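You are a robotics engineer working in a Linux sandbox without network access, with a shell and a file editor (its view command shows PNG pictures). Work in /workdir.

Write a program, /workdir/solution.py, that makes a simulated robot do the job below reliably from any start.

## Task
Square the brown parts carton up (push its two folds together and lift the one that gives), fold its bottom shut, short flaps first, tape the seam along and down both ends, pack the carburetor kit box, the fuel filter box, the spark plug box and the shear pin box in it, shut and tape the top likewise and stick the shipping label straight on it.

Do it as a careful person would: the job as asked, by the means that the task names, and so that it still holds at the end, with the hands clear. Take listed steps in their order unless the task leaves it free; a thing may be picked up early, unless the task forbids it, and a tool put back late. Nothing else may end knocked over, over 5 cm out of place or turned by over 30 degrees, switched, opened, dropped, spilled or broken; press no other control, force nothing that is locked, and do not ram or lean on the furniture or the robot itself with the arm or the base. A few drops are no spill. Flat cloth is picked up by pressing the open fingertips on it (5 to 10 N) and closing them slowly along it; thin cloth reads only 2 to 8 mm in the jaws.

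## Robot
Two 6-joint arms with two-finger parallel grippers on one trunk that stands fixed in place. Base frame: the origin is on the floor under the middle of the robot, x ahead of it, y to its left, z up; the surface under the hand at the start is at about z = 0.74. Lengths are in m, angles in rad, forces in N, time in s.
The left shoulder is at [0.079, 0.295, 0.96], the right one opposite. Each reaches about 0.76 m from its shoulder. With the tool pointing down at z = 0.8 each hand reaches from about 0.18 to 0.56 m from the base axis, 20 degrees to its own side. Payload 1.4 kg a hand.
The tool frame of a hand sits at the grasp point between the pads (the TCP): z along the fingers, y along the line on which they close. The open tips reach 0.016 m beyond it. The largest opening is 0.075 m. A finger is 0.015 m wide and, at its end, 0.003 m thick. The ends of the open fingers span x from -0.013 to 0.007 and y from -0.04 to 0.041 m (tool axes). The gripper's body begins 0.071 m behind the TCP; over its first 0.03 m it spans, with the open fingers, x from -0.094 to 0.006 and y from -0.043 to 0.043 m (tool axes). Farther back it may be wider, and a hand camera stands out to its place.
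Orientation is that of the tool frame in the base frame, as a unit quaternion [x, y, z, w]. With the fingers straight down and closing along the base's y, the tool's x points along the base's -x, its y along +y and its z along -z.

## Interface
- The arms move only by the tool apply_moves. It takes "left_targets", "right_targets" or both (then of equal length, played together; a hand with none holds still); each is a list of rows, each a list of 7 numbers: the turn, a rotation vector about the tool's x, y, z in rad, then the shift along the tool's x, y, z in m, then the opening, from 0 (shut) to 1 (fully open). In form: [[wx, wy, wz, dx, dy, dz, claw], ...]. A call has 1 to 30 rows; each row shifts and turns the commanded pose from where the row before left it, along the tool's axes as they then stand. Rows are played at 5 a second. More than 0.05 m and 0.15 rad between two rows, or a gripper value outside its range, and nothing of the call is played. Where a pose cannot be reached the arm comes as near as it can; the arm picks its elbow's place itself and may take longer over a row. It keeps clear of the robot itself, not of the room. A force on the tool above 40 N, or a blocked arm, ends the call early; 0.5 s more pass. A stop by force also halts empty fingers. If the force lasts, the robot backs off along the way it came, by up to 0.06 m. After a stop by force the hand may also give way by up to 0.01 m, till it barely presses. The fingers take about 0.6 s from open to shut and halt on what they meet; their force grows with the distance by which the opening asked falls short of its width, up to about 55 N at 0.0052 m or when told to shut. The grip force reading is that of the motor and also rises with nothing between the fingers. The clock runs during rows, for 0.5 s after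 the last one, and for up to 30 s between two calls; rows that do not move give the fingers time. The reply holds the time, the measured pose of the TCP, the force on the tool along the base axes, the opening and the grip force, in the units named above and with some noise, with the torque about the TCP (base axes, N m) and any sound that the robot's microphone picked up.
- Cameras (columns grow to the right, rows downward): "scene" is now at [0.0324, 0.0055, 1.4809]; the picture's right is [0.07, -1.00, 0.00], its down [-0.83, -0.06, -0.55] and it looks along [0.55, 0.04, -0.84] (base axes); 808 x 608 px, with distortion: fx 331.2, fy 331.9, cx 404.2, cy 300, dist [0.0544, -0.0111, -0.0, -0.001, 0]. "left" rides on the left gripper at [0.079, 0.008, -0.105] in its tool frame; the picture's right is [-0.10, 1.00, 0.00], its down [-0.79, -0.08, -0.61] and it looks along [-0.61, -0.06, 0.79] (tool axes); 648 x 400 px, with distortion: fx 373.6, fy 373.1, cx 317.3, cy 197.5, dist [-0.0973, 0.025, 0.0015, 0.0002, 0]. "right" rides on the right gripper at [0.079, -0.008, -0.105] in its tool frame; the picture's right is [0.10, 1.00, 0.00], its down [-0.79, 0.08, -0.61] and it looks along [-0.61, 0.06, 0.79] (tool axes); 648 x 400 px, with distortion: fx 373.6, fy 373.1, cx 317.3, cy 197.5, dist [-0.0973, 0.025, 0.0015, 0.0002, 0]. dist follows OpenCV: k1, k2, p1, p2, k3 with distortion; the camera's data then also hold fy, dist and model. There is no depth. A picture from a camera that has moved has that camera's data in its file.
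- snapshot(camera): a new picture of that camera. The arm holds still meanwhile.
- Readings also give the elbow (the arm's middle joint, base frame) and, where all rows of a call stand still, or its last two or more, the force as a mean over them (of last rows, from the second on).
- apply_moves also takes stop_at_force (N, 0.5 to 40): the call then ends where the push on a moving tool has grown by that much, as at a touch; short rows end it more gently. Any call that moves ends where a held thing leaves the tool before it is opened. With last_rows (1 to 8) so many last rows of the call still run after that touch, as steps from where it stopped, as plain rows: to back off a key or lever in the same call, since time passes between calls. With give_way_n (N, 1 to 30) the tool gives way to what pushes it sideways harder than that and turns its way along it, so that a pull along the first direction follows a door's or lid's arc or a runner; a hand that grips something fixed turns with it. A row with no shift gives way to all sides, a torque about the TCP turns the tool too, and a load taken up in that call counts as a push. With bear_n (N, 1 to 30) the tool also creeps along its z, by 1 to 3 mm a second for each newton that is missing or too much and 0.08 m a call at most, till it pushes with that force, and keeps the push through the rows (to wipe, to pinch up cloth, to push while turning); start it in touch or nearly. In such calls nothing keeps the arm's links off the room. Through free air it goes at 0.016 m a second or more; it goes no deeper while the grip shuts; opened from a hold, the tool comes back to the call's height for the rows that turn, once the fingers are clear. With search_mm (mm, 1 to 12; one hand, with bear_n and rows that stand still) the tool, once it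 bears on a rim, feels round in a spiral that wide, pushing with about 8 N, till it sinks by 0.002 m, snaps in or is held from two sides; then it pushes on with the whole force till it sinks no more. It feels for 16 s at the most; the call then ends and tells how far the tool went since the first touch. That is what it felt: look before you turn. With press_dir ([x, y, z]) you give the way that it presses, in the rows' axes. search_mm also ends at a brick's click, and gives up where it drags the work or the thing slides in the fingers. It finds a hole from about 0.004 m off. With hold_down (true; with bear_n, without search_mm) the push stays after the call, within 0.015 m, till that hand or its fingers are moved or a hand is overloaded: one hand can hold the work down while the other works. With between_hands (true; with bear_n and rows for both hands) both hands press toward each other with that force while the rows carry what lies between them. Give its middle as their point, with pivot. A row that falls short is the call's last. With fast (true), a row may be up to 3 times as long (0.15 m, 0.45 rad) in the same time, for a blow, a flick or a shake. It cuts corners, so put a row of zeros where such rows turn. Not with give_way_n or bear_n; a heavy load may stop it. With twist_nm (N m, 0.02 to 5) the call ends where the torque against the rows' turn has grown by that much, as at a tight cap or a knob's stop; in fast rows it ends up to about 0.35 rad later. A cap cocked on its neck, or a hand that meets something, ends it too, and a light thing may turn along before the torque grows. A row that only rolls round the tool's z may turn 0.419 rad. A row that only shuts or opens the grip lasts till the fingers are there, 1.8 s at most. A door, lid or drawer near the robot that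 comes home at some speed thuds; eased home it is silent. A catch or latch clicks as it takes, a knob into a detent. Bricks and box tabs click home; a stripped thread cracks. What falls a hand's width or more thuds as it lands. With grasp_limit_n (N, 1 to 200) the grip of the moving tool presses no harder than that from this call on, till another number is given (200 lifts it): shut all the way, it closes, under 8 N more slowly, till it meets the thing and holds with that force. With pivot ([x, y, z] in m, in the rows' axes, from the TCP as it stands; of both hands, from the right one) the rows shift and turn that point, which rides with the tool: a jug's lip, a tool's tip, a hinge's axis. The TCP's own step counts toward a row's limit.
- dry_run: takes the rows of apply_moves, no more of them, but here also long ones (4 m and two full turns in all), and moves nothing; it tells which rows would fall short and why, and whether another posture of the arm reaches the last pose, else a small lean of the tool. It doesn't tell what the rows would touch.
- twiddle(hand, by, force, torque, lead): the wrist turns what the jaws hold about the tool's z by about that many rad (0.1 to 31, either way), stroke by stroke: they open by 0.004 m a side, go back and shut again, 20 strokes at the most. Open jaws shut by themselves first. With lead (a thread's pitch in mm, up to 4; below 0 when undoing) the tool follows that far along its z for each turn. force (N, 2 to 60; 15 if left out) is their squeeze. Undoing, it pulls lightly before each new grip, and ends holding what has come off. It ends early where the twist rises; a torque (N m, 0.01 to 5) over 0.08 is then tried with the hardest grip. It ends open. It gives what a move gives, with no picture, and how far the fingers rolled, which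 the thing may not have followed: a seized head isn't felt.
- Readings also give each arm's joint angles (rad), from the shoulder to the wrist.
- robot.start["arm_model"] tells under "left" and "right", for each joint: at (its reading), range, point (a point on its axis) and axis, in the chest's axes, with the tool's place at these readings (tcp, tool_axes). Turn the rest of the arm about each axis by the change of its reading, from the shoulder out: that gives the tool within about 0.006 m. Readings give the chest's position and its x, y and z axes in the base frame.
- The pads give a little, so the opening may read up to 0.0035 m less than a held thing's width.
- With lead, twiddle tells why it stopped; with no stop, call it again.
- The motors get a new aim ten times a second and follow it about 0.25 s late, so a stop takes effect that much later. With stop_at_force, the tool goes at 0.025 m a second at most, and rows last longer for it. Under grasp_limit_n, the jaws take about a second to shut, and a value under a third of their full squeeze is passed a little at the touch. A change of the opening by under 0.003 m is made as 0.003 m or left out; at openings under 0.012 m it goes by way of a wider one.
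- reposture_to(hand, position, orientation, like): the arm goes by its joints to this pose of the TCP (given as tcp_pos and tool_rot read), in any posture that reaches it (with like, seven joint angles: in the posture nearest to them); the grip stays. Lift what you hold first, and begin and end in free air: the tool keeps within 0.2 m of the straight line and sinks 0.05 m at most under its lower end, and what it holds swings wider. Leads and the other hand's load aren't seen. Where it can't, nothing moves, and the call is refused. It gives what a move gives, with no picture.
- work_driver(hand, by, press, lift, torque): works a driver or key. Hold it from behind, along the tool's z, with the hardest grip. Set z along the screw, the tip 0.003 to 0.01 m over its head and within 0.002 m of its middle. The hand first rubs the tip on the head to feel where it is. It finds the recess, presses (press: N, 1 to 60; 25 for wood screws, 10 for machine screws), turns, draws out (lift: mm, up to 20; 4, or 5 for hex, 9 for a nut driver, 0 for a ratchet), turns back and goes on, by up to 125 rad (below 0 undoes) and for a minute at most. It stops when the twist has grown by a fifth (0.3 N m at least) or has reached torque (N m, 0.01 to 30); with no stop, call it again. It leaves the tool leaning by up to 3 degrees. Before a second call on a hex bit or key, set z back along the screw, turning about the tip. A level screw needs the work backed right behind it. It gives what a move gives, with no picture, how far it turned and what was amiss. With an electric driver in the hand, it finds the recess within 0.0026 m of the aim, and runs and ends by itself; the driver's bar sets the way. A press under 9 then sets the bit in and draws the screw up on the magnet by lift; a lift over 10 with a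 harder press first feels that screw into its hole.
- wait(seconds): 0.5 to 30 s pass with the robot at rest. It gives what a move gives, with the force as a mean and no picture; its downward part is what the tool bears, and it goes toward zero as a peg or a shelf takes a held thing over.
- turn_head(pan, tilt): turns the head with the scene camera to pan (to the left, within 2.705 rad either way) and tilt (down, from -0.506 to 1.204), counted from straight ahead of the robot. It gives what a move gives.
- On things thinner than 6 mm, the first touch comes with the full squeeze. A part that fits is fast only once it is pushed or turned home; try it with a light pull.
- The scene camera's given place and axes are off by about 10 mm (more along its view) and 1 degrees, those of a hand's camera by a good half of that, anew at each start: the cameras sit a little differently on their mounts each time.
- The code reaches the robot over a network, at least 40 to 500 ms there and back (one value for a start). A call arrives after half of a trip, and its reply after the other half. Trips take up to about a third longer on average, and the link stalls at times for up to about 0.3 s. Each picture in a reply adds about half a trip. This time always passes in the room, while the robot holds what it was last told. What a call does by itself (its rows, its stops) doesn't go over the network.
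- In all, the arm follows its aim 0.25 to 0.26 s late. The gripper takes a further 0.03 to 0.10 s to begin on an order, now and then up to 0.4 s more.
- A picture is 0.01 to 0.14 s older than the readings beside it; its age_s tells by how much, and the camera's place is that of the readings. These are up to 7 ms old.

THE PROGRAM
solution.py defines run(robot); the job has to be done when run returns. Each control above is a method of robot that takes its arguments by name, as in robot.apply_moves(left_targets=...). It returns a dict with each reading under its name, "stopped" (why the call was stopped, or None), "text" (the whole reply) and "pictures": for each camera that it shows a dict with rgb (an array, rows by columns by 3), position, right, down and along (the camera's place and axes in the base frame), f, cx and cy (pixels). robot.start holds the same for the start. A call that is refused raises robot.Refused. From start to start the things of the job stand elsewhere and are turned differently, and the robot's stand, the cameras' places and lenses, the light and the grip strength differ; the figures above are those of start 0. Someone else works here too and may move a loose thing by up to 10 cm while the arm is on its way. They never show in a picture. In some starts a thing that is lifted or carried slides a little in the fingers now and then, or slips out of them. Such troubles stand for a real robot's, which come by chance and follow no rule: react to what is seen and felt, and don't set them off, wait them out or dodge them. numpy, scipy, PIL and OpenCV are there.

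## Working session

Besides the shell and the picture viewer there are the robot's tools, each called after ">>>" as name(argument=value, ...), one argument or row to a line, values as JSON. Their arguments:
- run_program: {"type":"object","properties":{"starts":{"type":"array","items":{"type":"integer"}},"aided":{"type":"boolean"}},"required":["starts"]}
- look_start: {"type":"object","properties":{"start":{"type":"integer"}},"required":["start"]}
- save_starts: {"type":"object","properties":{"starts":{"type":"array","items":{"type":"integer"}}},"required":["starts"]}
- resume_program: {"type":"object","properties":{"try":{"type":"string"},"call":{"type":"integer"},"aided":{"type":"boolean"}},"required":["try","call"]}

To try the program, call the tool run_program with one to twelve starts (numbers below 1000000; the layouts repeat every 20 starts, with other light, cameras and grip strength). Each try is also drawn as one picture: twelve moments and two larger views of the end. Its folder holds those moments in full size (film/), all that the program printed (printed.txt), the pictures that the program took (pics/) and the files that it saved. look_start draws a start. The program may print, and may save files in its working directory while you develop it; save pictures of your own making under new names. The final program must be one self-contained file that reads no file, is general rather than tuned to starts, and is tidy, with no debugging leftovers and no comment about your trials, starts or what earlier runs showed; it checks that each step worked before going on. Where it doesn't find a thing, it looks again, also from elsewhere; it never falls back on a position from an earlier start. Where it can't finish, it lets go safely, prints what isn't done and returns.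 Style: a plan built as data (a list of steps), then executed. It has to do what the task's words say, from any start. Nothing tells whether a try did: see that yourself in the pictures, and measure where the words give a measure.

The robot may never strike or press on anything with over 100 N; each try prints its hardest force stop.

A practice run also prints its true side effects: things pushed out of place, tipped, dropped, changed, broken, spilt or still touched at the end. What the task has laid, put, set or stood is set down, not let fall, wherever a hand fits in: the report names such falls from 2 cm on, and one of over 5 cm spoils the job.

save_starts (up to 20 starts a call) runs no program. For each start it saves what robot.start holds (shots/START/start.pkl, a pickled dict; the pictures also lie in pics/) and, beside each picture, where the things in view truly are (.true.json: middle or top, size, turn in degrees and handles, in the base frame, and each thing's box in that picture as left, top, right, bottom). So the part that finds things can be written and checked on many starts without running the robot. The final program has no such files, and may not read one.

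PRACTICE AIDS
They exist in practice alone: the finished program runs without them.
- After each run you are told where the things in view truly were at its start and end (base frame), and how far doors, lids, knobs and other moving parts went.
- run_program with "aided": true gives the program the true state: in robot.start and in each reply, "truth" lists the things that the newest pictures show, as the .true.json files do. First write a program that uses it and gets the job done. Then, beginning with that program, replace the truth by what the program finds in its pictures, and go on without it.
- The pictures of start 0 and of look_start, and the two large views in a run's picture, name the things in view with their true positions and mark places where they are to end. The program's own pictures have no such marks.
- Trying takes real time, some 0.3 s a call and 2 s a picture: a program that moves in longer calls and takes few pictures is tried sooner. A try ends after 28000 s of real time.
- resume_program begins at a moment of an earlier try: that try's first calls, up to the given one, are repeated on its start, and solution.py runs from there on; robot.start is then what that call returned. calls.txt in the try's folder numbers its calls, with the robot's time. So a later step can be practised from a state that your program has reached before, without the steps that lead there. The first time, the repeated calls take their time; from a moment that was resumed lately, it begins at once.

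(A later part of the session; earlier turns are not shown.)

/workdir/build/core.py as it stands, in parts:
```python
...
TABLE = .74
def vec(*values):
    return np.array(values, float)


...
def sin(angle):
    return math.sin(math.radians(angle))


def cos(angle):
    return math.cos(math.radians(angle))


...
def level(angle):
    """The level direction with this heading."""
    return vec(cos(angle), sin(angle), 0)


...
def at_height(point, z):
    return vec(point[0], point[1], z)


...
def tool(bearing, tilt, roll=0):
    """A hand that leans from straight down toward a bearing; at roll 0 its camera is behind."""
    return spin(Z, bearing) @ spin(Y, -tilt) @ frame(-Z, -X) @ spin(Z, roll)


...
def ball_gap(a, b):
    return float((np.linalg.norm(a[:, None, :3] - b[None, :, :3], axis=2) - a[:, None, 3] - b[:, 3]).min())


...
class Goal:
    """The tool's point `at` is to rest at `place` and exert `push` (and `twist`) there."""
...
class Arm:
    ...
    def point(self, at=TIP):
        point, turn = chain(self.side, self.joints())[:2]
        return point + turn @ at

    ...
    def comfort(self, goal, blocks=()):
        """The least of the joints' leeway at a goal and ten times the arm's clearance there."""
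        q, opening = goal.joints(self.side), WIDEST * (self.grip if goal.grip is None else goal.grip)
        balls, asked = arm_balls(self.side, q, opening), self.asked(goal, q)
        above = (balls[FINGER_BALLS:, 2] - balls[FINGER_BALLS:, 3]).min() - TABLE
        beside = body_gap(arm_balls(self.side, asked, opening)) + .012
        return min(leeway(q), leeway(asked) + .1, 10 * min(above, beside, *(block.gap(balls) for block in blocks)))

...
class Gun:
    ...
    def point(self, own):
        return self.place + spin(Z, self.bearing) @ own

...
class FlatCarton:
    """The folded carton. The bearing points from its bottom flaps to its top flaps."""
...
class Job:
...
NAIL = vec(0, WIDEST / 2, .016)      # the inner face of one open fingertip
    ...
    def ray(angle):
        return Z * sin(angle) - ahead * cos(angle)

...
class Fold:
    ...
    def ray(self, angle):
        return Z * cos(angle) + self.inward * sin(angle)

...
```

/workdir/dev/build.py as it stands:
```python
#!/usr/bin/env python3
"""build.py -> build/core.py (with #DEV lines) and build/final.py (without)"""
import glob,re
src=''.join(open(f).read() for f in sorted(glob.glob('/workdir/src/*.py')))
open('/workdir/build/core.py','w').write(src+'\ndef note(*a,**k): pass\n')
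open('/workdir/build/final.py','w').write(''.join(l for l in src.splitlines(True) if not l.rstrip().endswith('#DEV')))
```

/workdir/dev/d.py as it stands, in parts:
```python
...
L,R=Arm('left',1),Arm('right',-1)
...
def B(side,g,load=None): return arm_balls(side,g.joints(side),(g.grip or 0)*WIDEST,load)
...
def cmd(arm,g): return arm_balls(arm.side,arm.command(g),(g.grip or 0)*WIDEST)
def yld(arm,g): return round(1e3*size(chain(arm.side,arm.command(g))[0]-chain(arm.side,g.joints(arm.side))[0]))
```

```bash
cd /workdir; cat src/50_things.py
```

```text
# ---------------------------------------------------------------------------------------------
# The things, and how to find them
# ---------------------------------------------------------------------------------------------

# Colours after balancing on the grey table: least and greatest hue, and the saturation at an edge.
BROWN = (22, 40, .22)
ORANGE = (20, 40, .56)
RED = (-18, 14, .33)
GUN_COLOURS = (-18, 40, .52)


def balanced(view):
    """Hue, saturation and brightness, such that the table is grey and of brightness 1."""
    if not hasattr(view, 'hsv'):
        spots = np.array([(x, y, TABLE) for x in np.arange(.25, .62, .01) for y in np.arange(-.6, .5, .01)])
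        u, v = view.pixels(spots).round().astype(int).T
        seen = (u >= 0) & (u < view.rgb.shape[1]) & (v >= 0) & (v < view.rgb.shape[0])
        colours = view.rgb[v[seen], u[seen]][~hidden(view)[v[seen], u[seen]]] + 1.
        colours = colours[np.ptp(colours, axis=1) < .3 * colours.max(1)]
        grey = np.median(colours, axis=0) if len(colours) > 20 else vec(115, 115, 115)
        view.hsv = cv2.cvtColor(((view.rgb + 1.) / grey).astype(np.float32), cv2.COLOR_RGB2HSV)
    return view.hsv


def outline(view, points):
    return cv2.convexHull(view.pixels(points).astype(np.float32))[:, 0]


def hidden(view, blocks=()):
    """The pixels that the robot or these blocks may cover."""
    mask = np.zeros(view.rgb.shape[:2], np.uint8)
    depths = (view.robot[:, :3] - view.place) @ view.axes[:, 2]
    for pixel, radius, depth in zip(view.pixels(view.robot[:, :3]), view.robot[:, 3], depths):
        if depth > .03:
            slant = math.hypot(1, size(view.slopes(pixel)) / 2)
            cv2.circle(mask, pixel.astype(int).tolist(), int((radius + .003) * slant / depth * view.focus[0] + 2), 1, -1)
    for block in [*blocks, *([] if view.side else [BASE_PLATE])]:
        cv2.fillConvexPoly(mask, outline(view, block.corners()).round().astype(np.int32), 1)
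    return mask > 0


def tinted(view, colour):
    """For each pixel, from 1 where it has this colour to -1 where it has not."""
    low, high, edge = colour
    hue, saturation, brightness = cv2.split(balanced(view))
    inside = (high - low) / 2 - np.abs(nearest(hue, (low + high) / 2) - (low + high) / 2)
    return np.minimum.reduce([(saturation - edge) / .12, inside / 3, (brightness - .2) / .05]).clip(-1, 1)


def patches(evidence, least=25):
    """The pixels of each connected patch, largest first."""
    mask = cv2.morphologyEx((evidence > 0).astype(np.uint8), cv2.MORPH_CLOSE, np.ones((3, 3), np.uint8))
    _, labels, stats, _ = cv2.connectedComponentsWithStats(mask)
    order = [n for n in np.argsort(-stats[:, cv2.CC_STAT_AREA]) if n and stats[n, cv2.CC_STAT_AREA] >= least]
    return [np.argwhere(labels == n)[:, ::-1] for n in order[:12]]


def within_reach(point):
    return -.05 < point[0] < .8 and abs(point[1]) < .75


class Fit:
    """Lays the outline of a shape over the evidence in a picture.

    A shape is a function from numbers to solids, each given by its corners. `cover` tells how well
    the pixels within the outline agree, `spill` how much of its border is of the same colour, and
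    `seen` how much of it is in view.
    """

    def __init__(self, view, evidence, shape, starts, steps, unknown):
        self.view, self.shape = view, shape
        pixels = view.pixels(np.concatenate([solid for start in starts for solid in shape(start)]))
        pad = 8 + .15 * np.ptp(pixels, axis=0).max()
        self.corner = np.floor(pixels.min(0) - pad).clip(-500, 1000)
        self.extent = np.ceil(pixels.max(0) + pad - self.corner).clip(1, 900).astype(int)
        self.zoom = float(np.clip(300 / self.extent.max(), .5, 4))
        self.known, self.evidence = self.cut(~unknown), self.cut(np.where(unknown, 0, evidence))
        self.values = self.refine(np.array(max(starts, key=self.score), float), steps)
        inside = self.draw(self.values) > 127
        border = (cv2.dilate(inside.astype(np.uint8), np.ones((17, 17), np.uint8)) > 0) & ~cv2.dilate(
            inside.astype(np.uint8), np.ones((7, 7), np.uint8)).astype(bool)
        self.seen = self.known[inside].sum() / max(1, inside.sum())
        self.cover = (self.evidence[inside] > 0).sum() / max(1, self.known[inside].sum())
        self.spill = (self.evidence[border] > 0).sum() / max(1, self.known[border].sum())
        self.quality = self.cover - self.spill if self.seen > .3 else 0

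    def cut(self, picture):
        return cv2.warpAffine(picture.astype(np.float32), np.c_[np.eye(2), -self.corner] * self.zoom,
                              (self.extent * self.zoom).astype(int).tolist())

    def polygon(self, solid):
        return (((outline(self.view, solid) - self.corner) * self.zoom).clip(-5000, 5000) * 16).astype(np.int32)

    def draw(self, values):
        mask = np.zeros(self.evidence.shape, np.uint8)
        for solid in self.shape(values):
            cv2.fillConvexPoly(mask, self.polygon(solid), 255, cv2.LINE_AA, 4)
        return mask

    def score(self, values):
        return float(np.vdot(self.draw(values).astype(np.float32), self.evidence)) / 255

    def refine(self, values, steps):
        for scale in (1, .3):
            simplex = values + np.r_[[np.zeros(len(steps))], np.diag(steps) * scale]
            values = minimize(lambda tried: -self.score(tried), values, method='Nelder-Mead', options=dict(
                initial_simplex=simplex, maxfev=50 * len(steps), xatol=1, fatol=.3)).x
        return values


class CartonFit(Fit):
    """A fit of faces that are each of even brightness; later faces cover earlier ones.

    The numbers are x, y, bearing, shear and the flaps' angles. The last five leave their
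    expected values only for good evidence.
    """

    def __init__(self, view, evidence, shape, starts, steps, unknown):
        self.expected, self.shade = starts[0][3:], None
        super().__init__(view, evidence, shape, starts, steps, unknown)

    def score(self, values):
        if self.shade is None:
            self.shade = self.cut(np.log(balanced(self.view)[..., 2] + .3))
        faces = np.zeros(self.evidence.shape, np.uint8)
        for n, face in enumerate(self.shape(values), 1):
            cv2.fillConvexPoly(faces, self.polygon(face), n, cv2.LINE_8, 4)
        counted = (faces > 0) & (self.known > .9)
        labels, shade = faces[counted], self.shade[counted]
        means = np.bincount(labels, shade) / np.bincount(labels).clip(1)
        uneven = np.minimum(np.abs(shade - means[labels]) * 1.5, .6).sum()
        surprise = 25 * np.log1p(((values[3:] - self.expected) / 8) ** 2).sum() + 10 * abs(values[3])
        return float(self.evidence[counted].sum() - uneven - surprise * self.zoom ** 2)

    def refine(self, values, steps):
        values = np.r_[super().refine(values, steps)[:4], values[4:]]
        for k in range(4, len(values)):
            values = max((np.r_[values[:k], angle, values[k + 1:]] for angle in range(-40, 100, 8)), key=self.score)
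        return super().refine(values, steps)


def thickest(patch):
    """The pixel that lies deepest inside a patch."""
    corner = patch.min(0) - 1
    mask = np.zeros(np.ptp(patch, axis=0) + 3, np.uint8)
    mask[tuple((patch - corner).T)] = 1
    return corner + np.unravel_index(cv2.distanceTransform(mask, cv2.DIST_L2, 5).argmax(), mask.shape)


def search(view, evidence, shape, height, bearings, unknown, centre=lambda patch: patch.mean(0), least=.65):
    """Fit a shape of x, y and bearing to each patch that may be it; returns the best fit or None."""
    fits = []
    for patch in patches(np.where(unknown, 0, evidence)):
        middle = view.on_level(centre(patch), height)[0]
        starts = [vec(*middle[:2], bearing) for bearing in bearings]
        expected = cv2.contourArea(outline(view, np.concatenate(shape(starts[0]))))
        if within_reach(middle) and .12 < len(patch) / max(expected, 1) < 2.5:
            fits.append(Fit(view, evidence, shape, starts, (.008, .008, 8), unknown))
    best = max(fits, key=lambda fit: fit.quality * min(1, fit.seen + .3), default=None)
    return best if best and best.quality > least else None


@dataclass(eq=False)
class Box:
    name: str
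    measures: tuple
    colour: tuple
    place: np.ndarray = None
    bearing: float = 0.
    packed: bool = False

    def block(self, values=None, foot=TABLE):
        x, y, bearing = (*self.place[:2], self.bearing) if values is None else values
        return upright((x, y), bearing, *self.measures, foot)

    def evidence(self, view, lettering):
        return cv2.morphologyEx(tinted(view, self.colour), cv2.MORPH_CLOSE, np.ones((lettering, lettering)))

    def find(self, view, blocks=()):
        fit = search(view, self.evidence(view, 21 if view.side else 7), lambda values: [self.block(values).corners()],
                     TABLE + self.measures[2] * .7, range(0, 180, 15), hidden(view, blocks))
        if fit:
            self.place, self.bearing = at_height(fit.values, TABLE), fit.values[2]
        return fit


@dataclass(eq=False)
class Gun:
    """The tape gun. Its own axes: x from the handle's middle to the roller, z up as it lies."""
    place: np.ndarray = None
    bearing: float = 0.
    name = 'tape gun'
    HEIGHT = TABLE + .029
    ROLL = vec(.1244, .024, 0)
    ROLLER = vec(.231, -.032, 0)
    BALANCE, WEIGHT = vec(.11, .01, 0), 4.5
    SOLIDS = (Block(NOTHING, np.eye(3), vec(.06, .011, .015)).corners(),
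              ROLL + [level(angle) * .054 + Z * z for angle in range(0, 360, 20) for z in (-.025, .025)])

    def point(self, own):
        return self.place + spin(Z, self.bearing) @ own

    @property
    def middle(self):
        return self.point(self.ROLL)

    def block(self):
        return upright(self.point(vec(.093, .017, 0)), self.bearing, .307, .125, .06)

    def find(self, view, blocks=()):
        def shape(values):
            return [at_height(values, self.HEIGHT) + (solid - self.ROLL) @ spin(Z, values[2]).T for solid in self.SOLIDS]

        fit = search(view, tinted(view, GUN_COLOURS), shape, self.HEIGHT, range(0, 360, 4),
                     hidden(view, blocks), thickest, .7)
        if fit:
            self.bearing = nearest(fit.values[2], -50)
            self.place = at_height(fit.values, self.HEIGHT) - spin(Z, self.bearing) @ self.ROLL
        return fit


@dataclass(eq=False)
class Label:
    """The label, lying level. The bearing points away from the end that overhangs its feeder."""
    place: np.ndarray = None
    bearing: float = 0.
    height: float = TABLE + .075
    name = 'shipping label'
    LENGTH, WIDTH = .114, .076

    def block(self, values=None):
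        x, y, bearing = (*self.place[:2], self.bearing) if values is None else values
        return upright((x, y), bearing, self.LENGTH, self.WIDTH, 0, self.height)

    def shape(self, values):
        return [self.block(values).corners()]

    def feeder(self):
        return upright(self.place + level(self.bearing) * .026, self.bearing, .125, .125, .075)

    @staticmethod
    def evidence(view):
        _, saturation, brightness = cv2.split(balanced(view))
        white = np.minimum((brightness - 1.35) / .25, (.25 - saturation) / .05).clip(-1, 1)
        return cv2.morphologyEx(white, cv2.MORPH_CLOSE, np.ones((21, 21) if view.side else (7, 7)))

    def find(self, view, blocks=()):
        fit = search(view, self.evidence(view), self.shape, self.height, range(0, 180, 15), hidden(view, blocks))
        if fit:
            self.place = at_height(fit.values, self.height)
            self.bearing = nearest(fit.values[2], heading(self.place) / 2, 180)
        return fit

    def refine(self, view):
        """Fit it again, near where it is thought to be."""
        fit = Fit(view, self.evidence(view), self.shape, [(*self.place[:2], self.bearing)], (.008, .008, 5), hidden(view))
        self.place, self.bearing = at_height(fit.values, self.height), fit.values[2]
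        return fit


@dataclass(eq=False)
class FlatCarton:
    """The folded carton. The bearing points from its bottom flaps to its top flaps."""
    place: np.ndarray = None
    bearing: float = 0.
    name = 'flat carton'

    def block(self, values=None):
        x, y, bearing = (*self.place[:2], self.bearing) if values is None else values
        return upright((x, y), bearing, .256, .361, .009)

    @property
    def middle(self):
        return self.place

    def point(self, ahead, left, up):
        return self.place + spin(Z, self.bearing) @ vec(ahead, left, up)

    def way_to(self, spot):
        return size(spot.place - self.place) + abs(spot.bearing - self.bearing) / 500

    def toward(self, spot, share):
        """Part way to a spot. It turns late, when it is clear of its old neighbours."""
        return FlatCarton(self.place + (spot.place - self.place) * share,
                          self.bearing + (spot.bearing - self.bearing) * share ** 2)

    def find(self, view, blocks=()):
        evidence = np.minimum(tinted(view, BROWN), -tinted(view, GUN_COLOURS))
        fit = search(view, cv2.morphologyEx(evidence, cv2.MORPH_CLOSE, np.ones((5, 5))),
                     lambda values: [self.block(values).corners()], TABLE + .009, range(-90, 90, 6),
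                     hidden(view, blocks))
        if fit:
            self.place, self.bearing = at_height(fit.values, TABLE), nearest(fit.values[2], 0, 180)
        return fit


@dataclass(eq=False)
class Carton:
    """The squared carton. The bearing runs along its seam, away from the robot.

    `flaps` are the angles of the near, far, left and right flap of the end that is being shut:
    0 is in line with the wall, 90 is shut. `quarters` counts the quarter turns from bottom up.
    """
    place: np.ndarray
    bearing: float
    flaps: np.ndarray
    quarters: int = 0
    shear: float = 0.
    rips: int = 0           # how often tape was heard to run onto the upper end
    name = 'carton'
    LENGTH, WIDTH, HEIGHT, FLAP, BOARD = .21, .15, .106, .075, .0037

    @property
    def along(self):
        return level(self.bearing)

    @property
    def across(self):
        return level(self.bearing + 90)

    @property
    def middle(self):
        return at_height(self.place, TABLE + (.129, .109, .0567)[self.quarters])

    def point(self, along, across, up):
        """A point, counted from the middle of the shut upper face."""
        return self.middle + self.along * along + self.across * across + Z * (self.HEIGHT / 2 + self.BOARD + up)

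    def block(self):
        if self.quarters == 1:
            return upright(self.place - self.along * .036, self.bearing, .19, .165, .22)
        height = self.point(0, 0, self.FLAP * max(0, *map(cos, self.flaps)))[2] - TABLE
        near, far, left, right = (self.FLAP * sin(max(0, -angle)) for angle in self.flaps)
        return upright(self.place + (self.along * (far - near) + self.across * (left - right)) / 2, self.bearing,
                       .22 + near + far, .16 + left + right, height)

    def faces(self, eye):
        """The floor, the walls and the flaps, in the order in which they cover each other."""
        rim = np.array([X * along * (self.LENGTH + self.BOARD) + level(90 + self.shear) * across * (self.WIDTH + self.BOARD)
                        + Z * self.HEIGHT for along, across in ((-1, -1), (-1, 1), (1, 1), (1, -1))]) / 2
        drop, walls, flaps = Z * (.181 if self.quarters == 0 else .109), [], []
        for k, angle in zip((0, 2, 1, 3), self.flaps):
            a, b = rim[k], rim[(k + 1) % 4]
            walls.append([a - drop, b - drop, b, a])
            slot, rise = unit(b - a) * .002, Z * self.BOARD * (sin(angle) / 2 - (k % 2 == 0))
            a, b = a + slot + rise, b - slot + rise
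            reach = (Z * cos(angle) + unit(np.cross(slot, Z)) * sin(angle)) * (self.FLAP + self.BOARD / 2 * sin(angle))
            flaps.append([a, b, b + reach, a + reach])
        axes = spin(Z, self.bearing) @ spin(Y, -90 * (self.quarters == 1))
        floor, walls, flaps = (self.middle + np.array(part) @ axes.T for part in ([rim - drop], walls, flaps))
        return [*floor, *(face for part in (walls, flaps)
                          for face in sorted(part, key=lambda face: -size(face[2:].mean(0) - eye)))]

    def find(self, view, blocks=(), clutter=False):
        def posed(values):
            return replace(self, place=at_height(values, TABLE), bearing=values[2], shear=values[3],
                           flaps=values[4:] if len(values) > 4 else self.flaps)

        evidence, unknown = tinted(view, BROWN), hidden(view, blocks) | clutter
        solid = cv2.morphologyEx((evidence > 0).astype(np.uint8), cv2.MORPH_CLOSE, np.ones((5, 5), np.uint8))
        evidence[binary_erosion(binary_fill_holes(solid), iterations=2)] = 1
        places = [view.on_level(patch.mean(0), self.point(0, 0, -.04)[2])[0]
                  for patch in patches(np.where(unknown, 0, evidence), 3000)]
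        places = [self.place] + [place for place in places if size((place - self.place)[:2]) < .16]
        count = 4 if self.quarters == 1 else 8
        starts = [np.r_[place[:2], self.bearing + turn, 0, self.flaps][:count] for place in places for turn in (-15, 0, 15)]
        fit = CartonFit(view, evidence, lambda values: posed(values).faces(view.place), starts,
                        (.008, .008, 5, 5, 10, 10, 10, 10)[:count], unknown)
        vars(self).update(vars(posed(fit.values)))
        return fit


def find_leaflet(marks):
    """The leaning board with the instructions, as the plane that holds the most marks."""
    marks = marks[(marks[:, 2] > TABLE + .02) & (marks[:, 2] < TABLE + .3) & (marks[:, 0] < .9)]
    best = []
    for bearing in range(-70, 71):
        axes = spin(Z, bearing) @ spin(Y, 27)
        depths = marks @ axes[:, 0]
        for depth in np.arange(.1, .5, .004) - TABLE * sin(27) + .25:
            on = np.abs(depths - depth) < .005
            if on.sum() > len(best):
                best, found = marks[on], (axes, depth)
    if len(best) < 20:
        return None
    axes, depth = found
    across = np.percentile(best @ axes[:, 1], (3, 97)).mean()
    middle = axes @ vec(depth, across, (TABLE + .133 - depth * axes[2, 0]) / axes[2, 2])
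    return Block(middle, axes, vec(.004, .23, .155))


def boxes():
    return [Box('carburetor kit box', (.100, .054, .034), (200, 245, .3)),
            Box('fuel filter box', (.085, .042, .042), (90, 150, .24)),
            Box('spark plug box', (.088, .050, .026), (41, 66, .4)),
            Box('shear pin box', (.070, .045, .030), RED)]
```

```bash
cd /workdir; cat dev/harness.py; cat dev/d.py; cat dev/dry.py; cat dev/lg dev/st; ls dev; ls runs | tail -20; df -h . | tail -1
```

```text
"""dev runner: logs every call, saves views with truth, checkpoints before each step"""
import sys,os,pickle,time,traceback,glob,shutil
import numpy as np, cv2
np.set_printoptions(precision=3,suppress=True,linewidth=200)
sys.path.insert(0,'/workdir/build')
import core as C
I=lambda v:','.join(str(int(round(x))) for x in v)
class S: n=0; truth={}; fresh={}; f=None; job=None; step=''; raw=[]; t=0
def log(*a): print(*a,file=S.f,flush=True)
def fmt(x):
    if isinstance(x,(tuple,list)): return '('+' '.join(map(fmt,x))+')'
    if isinstance(x,np.ndarray): return '['+(I(x.ravel()*1e3) if abs(x).max()<1.3 else ','.join(f'{v:.1f}' for v in x.ravel()))+']'
    if isinstance(x,float): return f'{x*1e3:.0f}m' if abs(x)<1 else f'{x:.1f}'
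    return str(x)
def note(*a): log('    '+' '.join(map(fmt,a)))
def cstr(T):
    out=[]
    for n,t in T.items():
        if n=='carton':
            c=np.array(t['centre'])
            if 'carton back wall' in T: c=(c+T['carton back wall']['centre'])/2
            out.append(f"C[{I(c*1e3)}]y{t['yaw']:.0f}t{t['tilt']}")
        elif 'now' in t and abs(t['now'])>1.5 and 'back wall' not in n and 'right wall' not in n: out.append(f"{''.join(w[0] for w in n.split()[1:])}{t['now']:.0f}")
    return ' '.join(sorted(out))
def take(r):
    if r.get('truth') is not None:
        S.fresh={t['name'].replace('brown parts ',''):t for t in r['truth']}; S.truth.update(S.fresh)
    S.t=r.get('t',S.t)
def true_carton(c,T=None):
    T=T or S.truth; f=np.array(T['carton']['centre']); m=(f+T['carton back wall']['centre'])/2
    c.place=C.at_height(m,.74)
    if c.quarters!=1: c.bearing=float(C.nearest(T['carton']['yaw'],-25,180))
    c.shear=T['carton left wall']['now']-90
    names=['right bottom','left bottom','front bottom','back bottom'] if c.quarters==0 else ['left top','right top','front top','back top']
    c.flaps=np.array([T[f'carton {n} flap']['now'] for n in names],float)
    return c
S.true_carton=true_carton
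def carton_error(c):
    try: t=true_carton(C.replace(c)); return 'err',(c.place-t.place)[:2],round(c.bearing-t.bearing),'true',I(t.flaps)
    except Exception: return '?'
S.carton_error=carton_error
def gun_pose(arm,hold):
    t=S.fresh.get('red tape gun')
    if not t: return None
    h=np.array(t['handles'][0]); d=np.array(t['centre'])-h; G=arm.turn()@hold.turn.T
    w=C.unit(G[:,2]-C.unit(d)*(G[:,2]@C.unit(d))); Gt=C.frame(w,d)@C.frame(C.Z,C.vec(.0937,.0177,0)).T
    return h+Gt@C.Gun.ROLLER,G
def gun_error(arm,hold):
    p=gun_pose(arm,hold); return p and (p[0]-arm.point(hold.own(C.Gun.ROLLER)))@p[1]
def true_roller(run):
    p=gun_pose(run.body.right,C.TAPING_GRIP); c=true_carton(C.replace(run.carton))
    return p and (p[0]-c.point(0,0,0))@C.spin(C.Z,c.bearing)
S.gun_error,S.true_roller=gun_error,true_roller
def box_error(b):
    t=S.truth[b.name]; return (b.place-t['centre'])[:2],round(C.nearest(b.bearing-t['yaw'],0,180))
def box_in_hand(a,b):
    t=S.truth[b.name]; return (np.array(t['centre'])-a.point())@a.turn(),'tilt',t.get('tilt'),'z',t['centre'][2],'' if b.name in S.fresh else 'stale'
def packed(job):
    c=true_carton(C.replace(job.carton)); out=[]
    for b in job.boxes:
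        t=S.truth[b.name]
        if b.packed: out.append(f"{b.name[:2]} {I((np.array(t['centre'])-c.place)@C.spin(C.Z,c.bearing)*1e3-C.Z*(7.4+500*b.measures[2]))} y{C.nearest(t['yaw']-c.bearing,0,180):.0f} t{t.get('tilt')}"+('' if b.name in S.fresh else '?'))
    return '; '.join(out)
S.box_error,S.box_in_hand,S.packed=box_error,box_in_hand,packed
def label(job):
    t=S.truth['shipping label']; c=true_carton(C.replace(job.carton))
    return 'true',(np.array(t['centre'])-c.point(0,0,0))@C.spin(C.Z,c.bearing),round(C.nearest(t['yaw']+90-c.bearing,0,180)),t.get('tilt'),'' if 'shipping label' in S.fresh else 'stale'
S.label=label
def auto(robot):
    """the checkpoint that a resumed run starts from"""
    r=robot.start; start=os.getcwd().rsplit('_',1)[1]; best=None
    if 't' in r and r['t']<.01: return None
    for f in glob.glob(f'/workdir/runs/*_{start}/marks.txt'):
        for l in open(f):
            ck,*v=l.split(); v=np.array(v,float); d=abs(v[0]-r['t'])*.002+np.abs(v[1:]-np.r_[r['left_tcp_pos'],r['right_tcp_pos']]).sum()
            if best is None or d<=best[0]: best=d,os.path.dirname(f)+'/'+ck
    return best[1]
def gaps(body,a):
    j=S.job; b=a.balls(); out=[]
    if j is None or j.label.place is None: return
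    things={'leaflet':j.leaflet}
    if 'label' not in S.step or 'turn' in S.step: things.update(feeder=j.label.feeder(),label=j.label.block())
    if 'gun' not in S.step and 'tape' not in S.step: things['gun']=j.gun.block()
    if 'box' not in S.step: things.update({x.name[:4]:x.block() for x in j.boxes if not x.packed})
    g={n:x.gap(b) for n,x in things.items() if x is not None}
    g['body']=C.body_gap(C.arm_balls(a.side,C.solve_joints(a.side,*a.aim),a.opening))+.004; g['LR']=C.ball_gap(b,body.other(a).balls())
    out=[f'{n}{v*1e3:.0f}' for n,v in g.items() if v<.008]
    if out: log('    GAP',a.name[0],*out)
def patch():
    call,look=C.Body.call,C.Body.look
    def mycall(s,name,**kw):
        S.n+=1; r=call(s,name,**kw); take(r)
        if name=='snapshot': return r
        arms=[a for a in s.arms if a.name+'_targets' in kw]
        std=('t:','left_','right_','chest','head pan','left joints allow','right joints allow','stops so far','stopped in')
        extra=' / '.join(l for l in r['text'].split('\n') if not l.startswith(std))
        def aim(a):
            p,R=a.aim
            for row in kw[a.name+'_targets']: p,R=p+R@row[3:6],R@C.from_rotvec(row[:3])
            return p,R
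        old={a:a.aim for a in arms}
        for a in arms: a.aim=aim(a)
        log(f'#{S.n}',*([name] if not arms else []),*[f"{a.name[0].upper()} {I(a.point()*1e3)} e{I((np.array(r[a.name+'_tcp_pos'])-a.aim[0])*1e3)} o{a.opening*1e3:.0f}" for a in arms],(r['stopped'] or '')[:90],extra[:160],'|',cstr(S.fresh))
        for a in arms: gaps(s,a)
        for a in arms: a.aim=old[a]
        return r
    def mylook(s,arm=None,*a,**k):
        v=look(s,arm,*a,**k); name=arm.name if arm else 'scene'; log(f'#{S.n} look {name} |',cstr(S.fresh))
        v.n=S.n; d=dict(v.__dict__); d['rgb']=cv2.imencode('.png',v.rgb)[1]
        pickle.dump(dict(view=d,truth=dict(S.fresh),all=dict(S.truth),step=S.step,errors=s.errors),open(f'v{S.n:03d}_{name}.pkl','wb'))
        return v
    C.Body.call,C.Body.look,C.note=mycall,mylook,note; C.DEV=S
def load_view(f):
    d=pickle.load(open(f,'rb')); v=C.View.__new__(C.View); v.__dict__.update(d['view']); v.rgb=cv2.imdecode(v.rgb,1); v.truth=d['truth']; v.all=d['all']; v.step=d['step']; v.errors=d['errors']; return v
def trouble(e):
    log('TROUBLE',S.k,repr(e)[:230]); log('  @',' < '.join(f'{f.name}:{f.lineno}' for f in traceback.extract_tb(e.__traceback__)[::-1][:5]))
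    try: S.job.body.look()
    except Exception: pass
    if S.strict: raise RuntimeError('stop at trouble')
S.trouble=trouble
def run(robot,resume=None,stop=None,plan=None,after=None,strict=False,first=None):
    """resume: checkpoint file; stop: index of the first step that is not run"""
    C.print=lambda *a:log('  print:',' '.join(a)[:120])
    S.f=open('log.txt','a'); patch(); take(robot.start); k=0; S.strict=strict
    if plan: C.PLAN=plan
    shutil.copy('/workdir/build/core.py','core_used.py')
    resume=resume or auto(robot)
    if resume:
        job,k,S.n,T=pickle.load(open(resume,'rb')); S.truth={**T,**S.truth}; job.body.robot=robot
        for n,x in vars(C.Job(job.body)).items(): vars(job).setdefault(n,x)
        for a in job.body.arms:
            for n,x in vars(C.Arm(a.name,a.side)).items(): vars(a).setdefault(n,x)
        old=[a.point() for a in job.body.arms]
        if 'left_tcp_pos' in robot.start:
            for a in job.body.arms: a.read(robot.start)
        log('resumed',resume,S.n,[I((a.point()-p)*1e3) for a,p in zip(job.body.arms,old)],'|',cstr(S.fresh))
    else: job=C.Job(C.Body(robot))
    if first is not None: k=first
    S.job=job; t0=time.time(); end='done'; troubles=C.Counter(); fresh=True
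    while True:
        if not fresh: r=job.body.call('wait',seconds=.5); print(f'ck{k:02d}_{S.n}.pkl',r['t'],*r['left_tcp_pos'],*r['right_tcp_pos'],file=open('marks.txt','a'))
        fresh=False; job.view=None; job.body.robot=None; pickle.dump((job,k,S.n,S.truth),open(f'ck{k:02d}_{S.n}.pkl','wb')); job.body.robot=robot
        if k==len(C.PLAN) or (stop is not None and k>=stop): break
        S.k=k; S.step=C.PLAN[k].what; log(f'== {k} {S.step} (call {S.n}, t {S.t:.0f})')
        try: k=C.carry_out(job,k,troubles)
        except Exception as e:
            end=f'FAIL {k} {e!r}'; log(end); log('  @',' < '.join(f'{f.name}:{f.lineno}' for f in traceback.extract_tb(e.__traceback__)[::-1][:5])); break
        if k is None: end=f'FAIL {S.k}'; break
    try:
        if after and end=='done': after(job)
    except Exception as e: end=f'FAIL after: {e!r}'; log(end); log('  @',' < '.join(f'{f.name}:{f.lineno}' for f in traceback.extract_tb(e.__traceback__)[::-1][:5]))
    try: job.body.look(); job.body.call('turn_head',pan=2.6,tilt=-.5)
    except Exception: pass
    log('END',end,f't {S.t:.0f} real {time.time()-t0:.0f}')
"""design helpers on the new model"""
import sys; sys.path[:0]=['/workdir/build','/workdir/dev']
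from core import *
import itertools
np.set_printoptions(precision=3,suppress=True,linewidth=200)
L,R=Arm('left',1),Arm('right',-1)
def qload(side,g):
    q=g.joints(side); j,h=chain(side,q)[2:]; t=np.cross(h,g.place-j)@g.push+h@g.twist
    return q,q+t/STIFFNESS+FLEX*(t-weight_torque(side,q))
def lee(side,g): return min(map(leeway,qload(side,g)))
def B(side,g,load=None): return arm_balls(side,g.joints(side),(g.grip or 0)*WIDEST,load)
def rate(side,g,blocks=(),other=None):
    b=B(side,g); s=f'm{lee(side,g):.2f} body{body_gap(b)*1e3:.0f} tb{((b[14:,2]-b[14:,3]).min()-TABLE)*1e3:.0f}'
    if blocks: s+=f' bl{min(k.gap(b[14:]) for k in blocks)*1e3:.0f}'
    if other is not None: s+=f' LR{ball_gap(b,B(-side,other))*1e3:.0f}'
    return s
for _a in (L,R): _a.reading=np.ones(6); _a.aim=chain(_a.side,_a.reading)[:2]; _a.opening=0
def cmd(arm,g): return arm_balls(arm.side,arm.command(g),(g.grip or 0)*WIDEST)
def yld(arm,g): return round(1e3*size(chain(arm.side,arm.command(g))[0]-chain(arm.side,g.joints(arm.side))[0]))
"""dry.py layout first last : runs steps on the kinematic stand-in"""
import sys,json,glob,traceback; sys.path[:0]=['/workdir/build','/workdir/dev']
import core as C, numpy as np
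from fake import Fake
class D:
    def __getattr__(s,n): return lambda *a,**k:None
C.DEV=D()
GUNS={3:(.25,-.36,0),6:(.065,-.57,-35),7:(.47,-.58,0),8:(.345,-.46,2),9:(.3,-.45,0),12:(.26,-.53,4),13:(.3,-.41,0),14:(.24,-.47,3),15:(.33,-.4,0),16:(.24,-.45,0),17:(.25,-.38,0)}
def layout(k):
    T={}
    for f in glob.glob(f'/workdir/shots/{k}/pics/*.true.json'):
        t=json.load(open(f))
        for x in (t if isinstance(t,list) else t.get('things',t)): T[x['name']]=x
    return T
def make(k):
    job=C.Job(C.Body(Fake(k))); T=layout(k)
    job.find=lambda *a,**k:None; job.body.look=lambda *a:None; C.Box.find=lambda *a,**k:True; job.see_carton=lambda f=None:(f is not None and setattr(job.carton,'flaps',np.array(f,float)),job.carton)[1]
    if 'brown parts carton' in T:
        x=T['brown parts carton']; y=x['yaw']+90; job.flat.bearing=y; job.flat.place=C.at_height(x['centre'],.74)-C.level(y+90)*.075
    if 'red tape gun' in T: x=T['red tape gun']; job.gun.place=np.array(x['handles'][0]); job.gun.bearing=x['yaw']
    else: job.gun.place=C.vec(*GUNS[k][:2],.769); job.gun.bearing=GUNS[k][2]
    job.gun_home=C.replace(job.gun)
    if 'shipping label' in T: x=T['shipping label']; job.label.place=np.array(x['centre']); job.label.bearing=C.nearest(x['yaw']+90,0,180)
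    for b in job.boxes: x=T[b.name]; b.place=C.at_height(x['centre'],.74); b.bearing=x['yaw']
    job.leaflet=C.Block(C.vec(.66,0,.873),C.spin(C.Y,27),C.vec(.004,.23,.155))
    return job
C.see_grip=lambda j,b,h:h; C.Job.on_table=lambda *a:True; C.Job.confirm=lambda *a:None
if __name__=='__main__':
    for k in map(int,sys.argv[1].split(',')):
        job=make(k); job.park(); a,b=int(sys.argv[2]),int(sys.argv[3]); out=[]
        if a>5: job.carton=C.Carton(*C.POSES['working'],np.array([88.,88,50,50]) if 7<a<12 else np.zeros(4),int(sys.argv[4]) if len(sys.argv)>4 else 0)
        for p in C.PLAN[a:b]:
            t=job.body.robot.t; n=p.do.__name__; job.body.robot.held=.003 if 'pinch' in n else .022 if 'gun' in n else .047 if 'pack' in n else 0
            try: p.do(job,*p.arguments); out.append(f'{n} {job.body.robot.t-t:.0f}s')
            except Exception as e: out.append(f'{n} {e!r} '+' < '.join(f'{f.name}:{f.lineno}' for f in traceback.extract_tb(e.__traceback__)[::-1][:4]))
        print(k,'; '.join(out),*([job.gun_spot.place.round(2),job.gun_spot.bearing] if job.gun_spot else []))
#!/usr/bin/env python3
"""lg RUN[_startS] [from-step] [to-step] [width] : compact log; state only when it changes"""
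import sys,glob,re
run=sys.argv[1]; a=int(sys.argv[2]) if len(sys.argv)>2 else 0; b=int(sys.argv[3]) if len(sys.argv)>3 else 99; W=int(sys.argv[4]) if len(sys.argv)>4 else 170
for d in sorted(glob.glob(f'/workdir/runs/{run}' if '_' in run else f'/workdir/runs/{run}_*'),key=lambda s:int(s.rsplit('start')[1])):
    print('###',d.split('/')[-1]); k=0; last={}; out=[]
    for l in open(d+'/log.txt'):
        l=l.rstrip()
        if l.startswith('== '): k=int(l.split()[1])
        st=''
        if '|' in l and not l.startswith('    '):
            l,_,c=l.rpartition('|'); cur={re.match(r'[A-Za-z]+',t).group():t for t in c.split()}
            if 'C' in cur and len(cur)>=len(last)-2-9*(k<5 or len(cur)>3): st=' '.join([t for n,t in cur.items() if last.get(n)!=t]+[n+'0' for n in last if n not in cur]); last=cur
        if not(a<=k<=b) and not l.startswith(('END','FAIL','  @','TROUBLE')): continue
        l=' '.join(l.split(' ')) if l.startswith('    ') else ' '.join(l.split())
        m=re.search(r'L \S+ \S+ o\d+ (?=R)',l)
        if m:
            if m.group()==globals().get('pl'): l=l.replace(pl,'')
            pl=m.group()
        if l.startswith('    ') and out: out[-1]+=' >'+l.strip(); continue
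        if re.match(r'#\d+ (wait|turn_head)$',l) and not st: continue
        out.append(l+(' | '+st if st else ''))
    print('\n'.join(x[:W] for x in out))
#!/usr/bin/env python3
"""st RUN [width]: per start, troubles and end"""
import sys,glob,re
W=int(sys.argv[2]) if len(sys.argv)>2 else 150
for r in sys.argv[1].split(','):
  for d in sorted(glob.glob(f'/workdir/runs/{r}_*'),key=lambda s:int(s.rsplit('start')[1])):
    out=[]; n='0'
    for l in open(d+'/log.txt'):
        m=re.match(r'#(\d+)',l); n=m.group(1) if m else n
        if l.startswith('TROUBLE'): out.append(f"#{n} "+l[8:].strip().replace("Trouble(","").replace('a move ended early ','')[:W])
        elif l.startswith('  @') and out: out[-1]+=' @'+'<'.join(x for x in l[4:].strip().split(' < ') if not x.startswith(('play','move:','go:','carry_out')))[:60]
        elif l.startswith(('END','FAIL')): out.append(l.strip()[:W])
        elif 'While letting' in l: out.append(l.strip()[7:W])
    print(d.split('/')[-1],'\n    '.join(out))
__pycache__
ba.py
ba2.py
ba3.py
ba4.py
build.py
calposes.pkl
crop.py
d.py
dry.py
ed.py
evalcal.py
evalcarton.py
fake.py
geo.py
handposes.pkl
harness.py
kin0.py
last
lay.py
lg
lib.py
longs.py
mont.py
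opt.py
ortho.py
probe.py
py
rips.py
see
st
stages.py
stub.py
survey_opt.py
top.py
track.py
views.py
x_label.py
zoom.py
079_start1
079_start10
079_start12
079_start14
079_start2
079_start3
079_start5
079_start6
079_start7
080_start6
081_start11
081_start13
081_start15
081_start16
081_start17
081_start18
081_start19
081_start4
081_start8
081_start9
/dev/vda        252G  9.5G   72G  12% /
```

```bash
cd /workdir; python3 dev/build.py; dev/lg 081_start15 2 2 200 | head -40
```

```text
### 081_start15
== 2 raise a flap of the flat carton (call 108, t 159)
#109 look scene >find flat carton ([426,-57,740] -27.7 97 100) >ease -27m >drag [455,-15,740] -20.0 653m 902m
#110 L 465,18,795 e0,0,3 o1
#111 R 388,-131,797 e2,1,5 o0
#112 look scene >confirm flat carton ([1,1,0] -180m 99 71)
#113 L 462,19,750 e11,-9,25 o1 R 386,-132,751 e12,8,16 o0
#114 L 466,27,749 e4,-31,24 o1 R 390,-126,751 e-12,-13,11 o0
#115 L 477,46,749 e4,-31,24 o1 R 406,-111,751 e-12,-14,12 o0
#116 L 485,64,748 e6,-29,23 o1 R 424,-95,750 e-12,-13,14 o0
#117 L 485,64,748 e7,-29,23 o1 R 424,-95,750 e-13,-13,14 o0
#118 L 481,66,787 e-5,2,-10 o1 R 421,-97,791 e-3,-2,-9 o0
#119 L 263,503,1029 e3,3,-1 o74
#120 R 262,-500,1029 e2,-1,-1 o75
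#121 look scene >find flat carton ([455,-19,740] -22.2 96 100) >ease 320m
#122 L 454,-53,795 e-2,3,3 o0
#123 R 315,-40,801 e1,2,4 o75 >GAP r LR4
#124 look scene >confirm flat carton ([-2,-4,0] -298m 101 33)
#125 L 451,-55,755 e22,-42,73 o0 R 313,-40,759 e7,8,12 o75 >GAP l LR4 >GAP r LR4
#126 L 451,-55,755 e39,-46,68 o0 >GAP l LR4
#127 R 312,-43,758 e-1,0,-4 o75 >GAP r LR6 >miss [2,0,4]
#128 R 316,-47,759 e-3,-2,-6 o75 >GAP r LR4 >miss [3,2,4]
#129 R 324,-49,761 e-2,-2,-5 o75 >GAP r LR0 >miss [1,2,1]
#130 R 331,-50,764 e-3,-2,-4 o75 >GAP r LR-3 >miss [0,0,-1]
#131 R 336,-54,764 e-4,-3,-3 o75 >GAP r LR-1 >miss [2,2,-1]
#132 R 336,-54,763 e-11,-2,-3 o75 >GAP r LR-1 >miss [9,-1,-1]
#133 R 336,-55,761 e-18,8,-7 o75 >GAP r LR1 >edge 2m -1m 3m >flap 0m 75m 7
#134 L 452,-54,754 e44,-45,65 o0 R 338,-56,777 e-29,1,-27 o75 >GAP l LR1 >GAP r LR1 >flap 11.5 75m 7
#135 L 453,-54,756 e48,-44,62 o0 R 337,-56,775 e-37,6,-42 o75 right hand out of reach, approached as far as the arm can: row 1 (row 1: the arm would meet the other arm; short by 0.009 m and 0.017 rad)
print: Trying to raise a flap of the flat carton: the right hand falls short of its goal.
TROUBLE 2 Trouble('the right hand falls short of its goal')
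@ play:603 < move:630 < raise_flap:1380 < carry_out:2335
#136 look scene
#137 L 449,-50,824 e-3,3,-11 o0
#138 reposture_to
#139 R 357,-67,861 e-2,-3,-8 o75
#140 reposture_to
#141 L 264,503,1031 e4,2,1 o75
#142 R 260,-501,1025 e1,-1,-4 o75
== 2 raise a flap of the flat carton (call 143, t 224)
```

```bash
cd /workdir; cat > /tmp/pin.py <<'E'
from d import *
def nails(flat):
    ahead=level(flat.bearing); nail=Goal(flat.point(-.155,-.075,0),tool(flat.bearing+15,28,-76),1,at=NAIL)
    crease=flat.point(-.053,-.075,.004); ray=lambda a: Z*sin(a)-ahead*cos(a)
    out=[]
    for a in (0,30,55,74):
        f=5 if a==0 else 10
        out.append(replace(nail,place=crease+.075*ray(a),push=f*ray(a+90)-4*ray(a)))
    return out
def ev(flat,a,s,b,t,r):
    pin=Goal(flat.point(a,s,.012),tool(b,t,r),0); worst=1;c=1
    for n in nails(flat):
        p=replace(pin,push=at_height(-.7*n.push,-16))
        worst=min(worst,ball_gap(cmd(L,p),cmd(R,n)),ball_gap(B(1,p),B(-1,n)))
        c=min(c,L.comfort(p))
    return worst,c,yld(L,p)
flats=[FlatCarton(vec(x,y,TABLE),b) for x,y,b in ((.43,-.04,-20),(.43,-.04,0),(.43,-.04,20),(.40,-.1,-12),(.46,-.1,12),(.46,.0,-12))]
print('now',[tuple(np.round(ev(f,.015,-.035,f.bearing/2-88,33,-85),3)) for f in flats])
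print('old',[tuple(np.round(ev(f,.02,-.05,f.bearing/2-88,40,-85),3)) for f in flats])
res=[]
for a,s,b,k,t,r in itertools.product((.015,.03),(-.035,-.02),(-120,-105,-88,-70),(0,.5,1),(33,),(-110,-85,-50,-20,20)):
    e=[ev(f,a,s,f.bearing*k+b,t,r) for f in flats]
    res.append((min(min(x[0]*10 for x in e),min(x[1] for x in e)),a,s,b,k,t,r,min(x[0] for x in e),min(x[1] for x in e),max(x[2] for x in e)))
for r in sorted(res,reverse=True)[:14]: print(np.round(r,3))
E
dev/py /tmp/pin.py
```

```text
now [(np.float64(-0.001), np.float64(0.624), np.float64(96.0)), (np.float64(0.017), np.float64(0.624), np.float64(96.0)), (np.float64(0.035), np.float64(0.624), np.float64(96.0)), (np.float64(0.006), np.float64(0.624), np.float64(96.0)), (np.float64(0.028), np.float64(0.269), np.float64(95.0)), (np.float64(0.006), np.float64(0.624), np.float64(96.0))]
old [(np.float64(-0.004), np.float64(0.529), np.float64(96.0)), (np.float64(0.016), np.float64(0.529), np.float64(96.0)), (np.float64(0.036), np.float64(0.529), np.float64(96.0)), (np.float64(0.004), np.float64(0.529), np.float64(95.0)), (np.float64(0.028), np.float64(0.368), np.float64(95.0)), (np.float64(0.004), np.float64(0.529), np.float64(95.0))]
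[  0.318   0.015  -0.02  -88.      1.     33.    -85.      0.032   0.434  97.   ]
[  0.234   0.03   -0.02  -70.      1.     33.    -50.      0.023   0.7    97.   ]
[  0.221   0.03   -0.02  -70.      0.5    33.    -50.      0.022   0.624  97.   ]
[  0.211   0.015  -0.02  -70.      1.     33.    -50.      0.021   0.7    97.   ]
[  0.208   0.015  -0.02  -88.      0.5    33.    -50.      0.021   0.354  97.   ]
[  0.192   0.03   -0.02  -88.      1.     33.    -50.      0.019   0.251  97.   ]
[  0.187   0.015  -0.02  -70.      0.5    33.    -50.      0.019   0.7    97.   ]
[  0.174   0.015  -0.02  -88.      1.     33.    -50.      0.017   0.513  97.   ]
[  0.172   0.015  -0.035 -88.      1.     33.    -85.      0.017   0.397  97.   ]
[  0.161   0.03   -0.02  -88.      0.5    33.    -85.      0.016   0.262  96.   ]
[  0.143   0.015  -0.02  -88.      0.5    33.    -85.      0.014   0.463  96.   ]
[  0.113   0.015  -0.02  -70.      0.     33.    -50.      0.011   0.638  98.   ]
[  0.1     0.03   -0.035 -70.      1.     33.    -50.      0.01    0.581  97.   ]
[  0.097   0.03   -0.02  -70.      0.     33.    -50.      0.01    0.513  97.   ]
```

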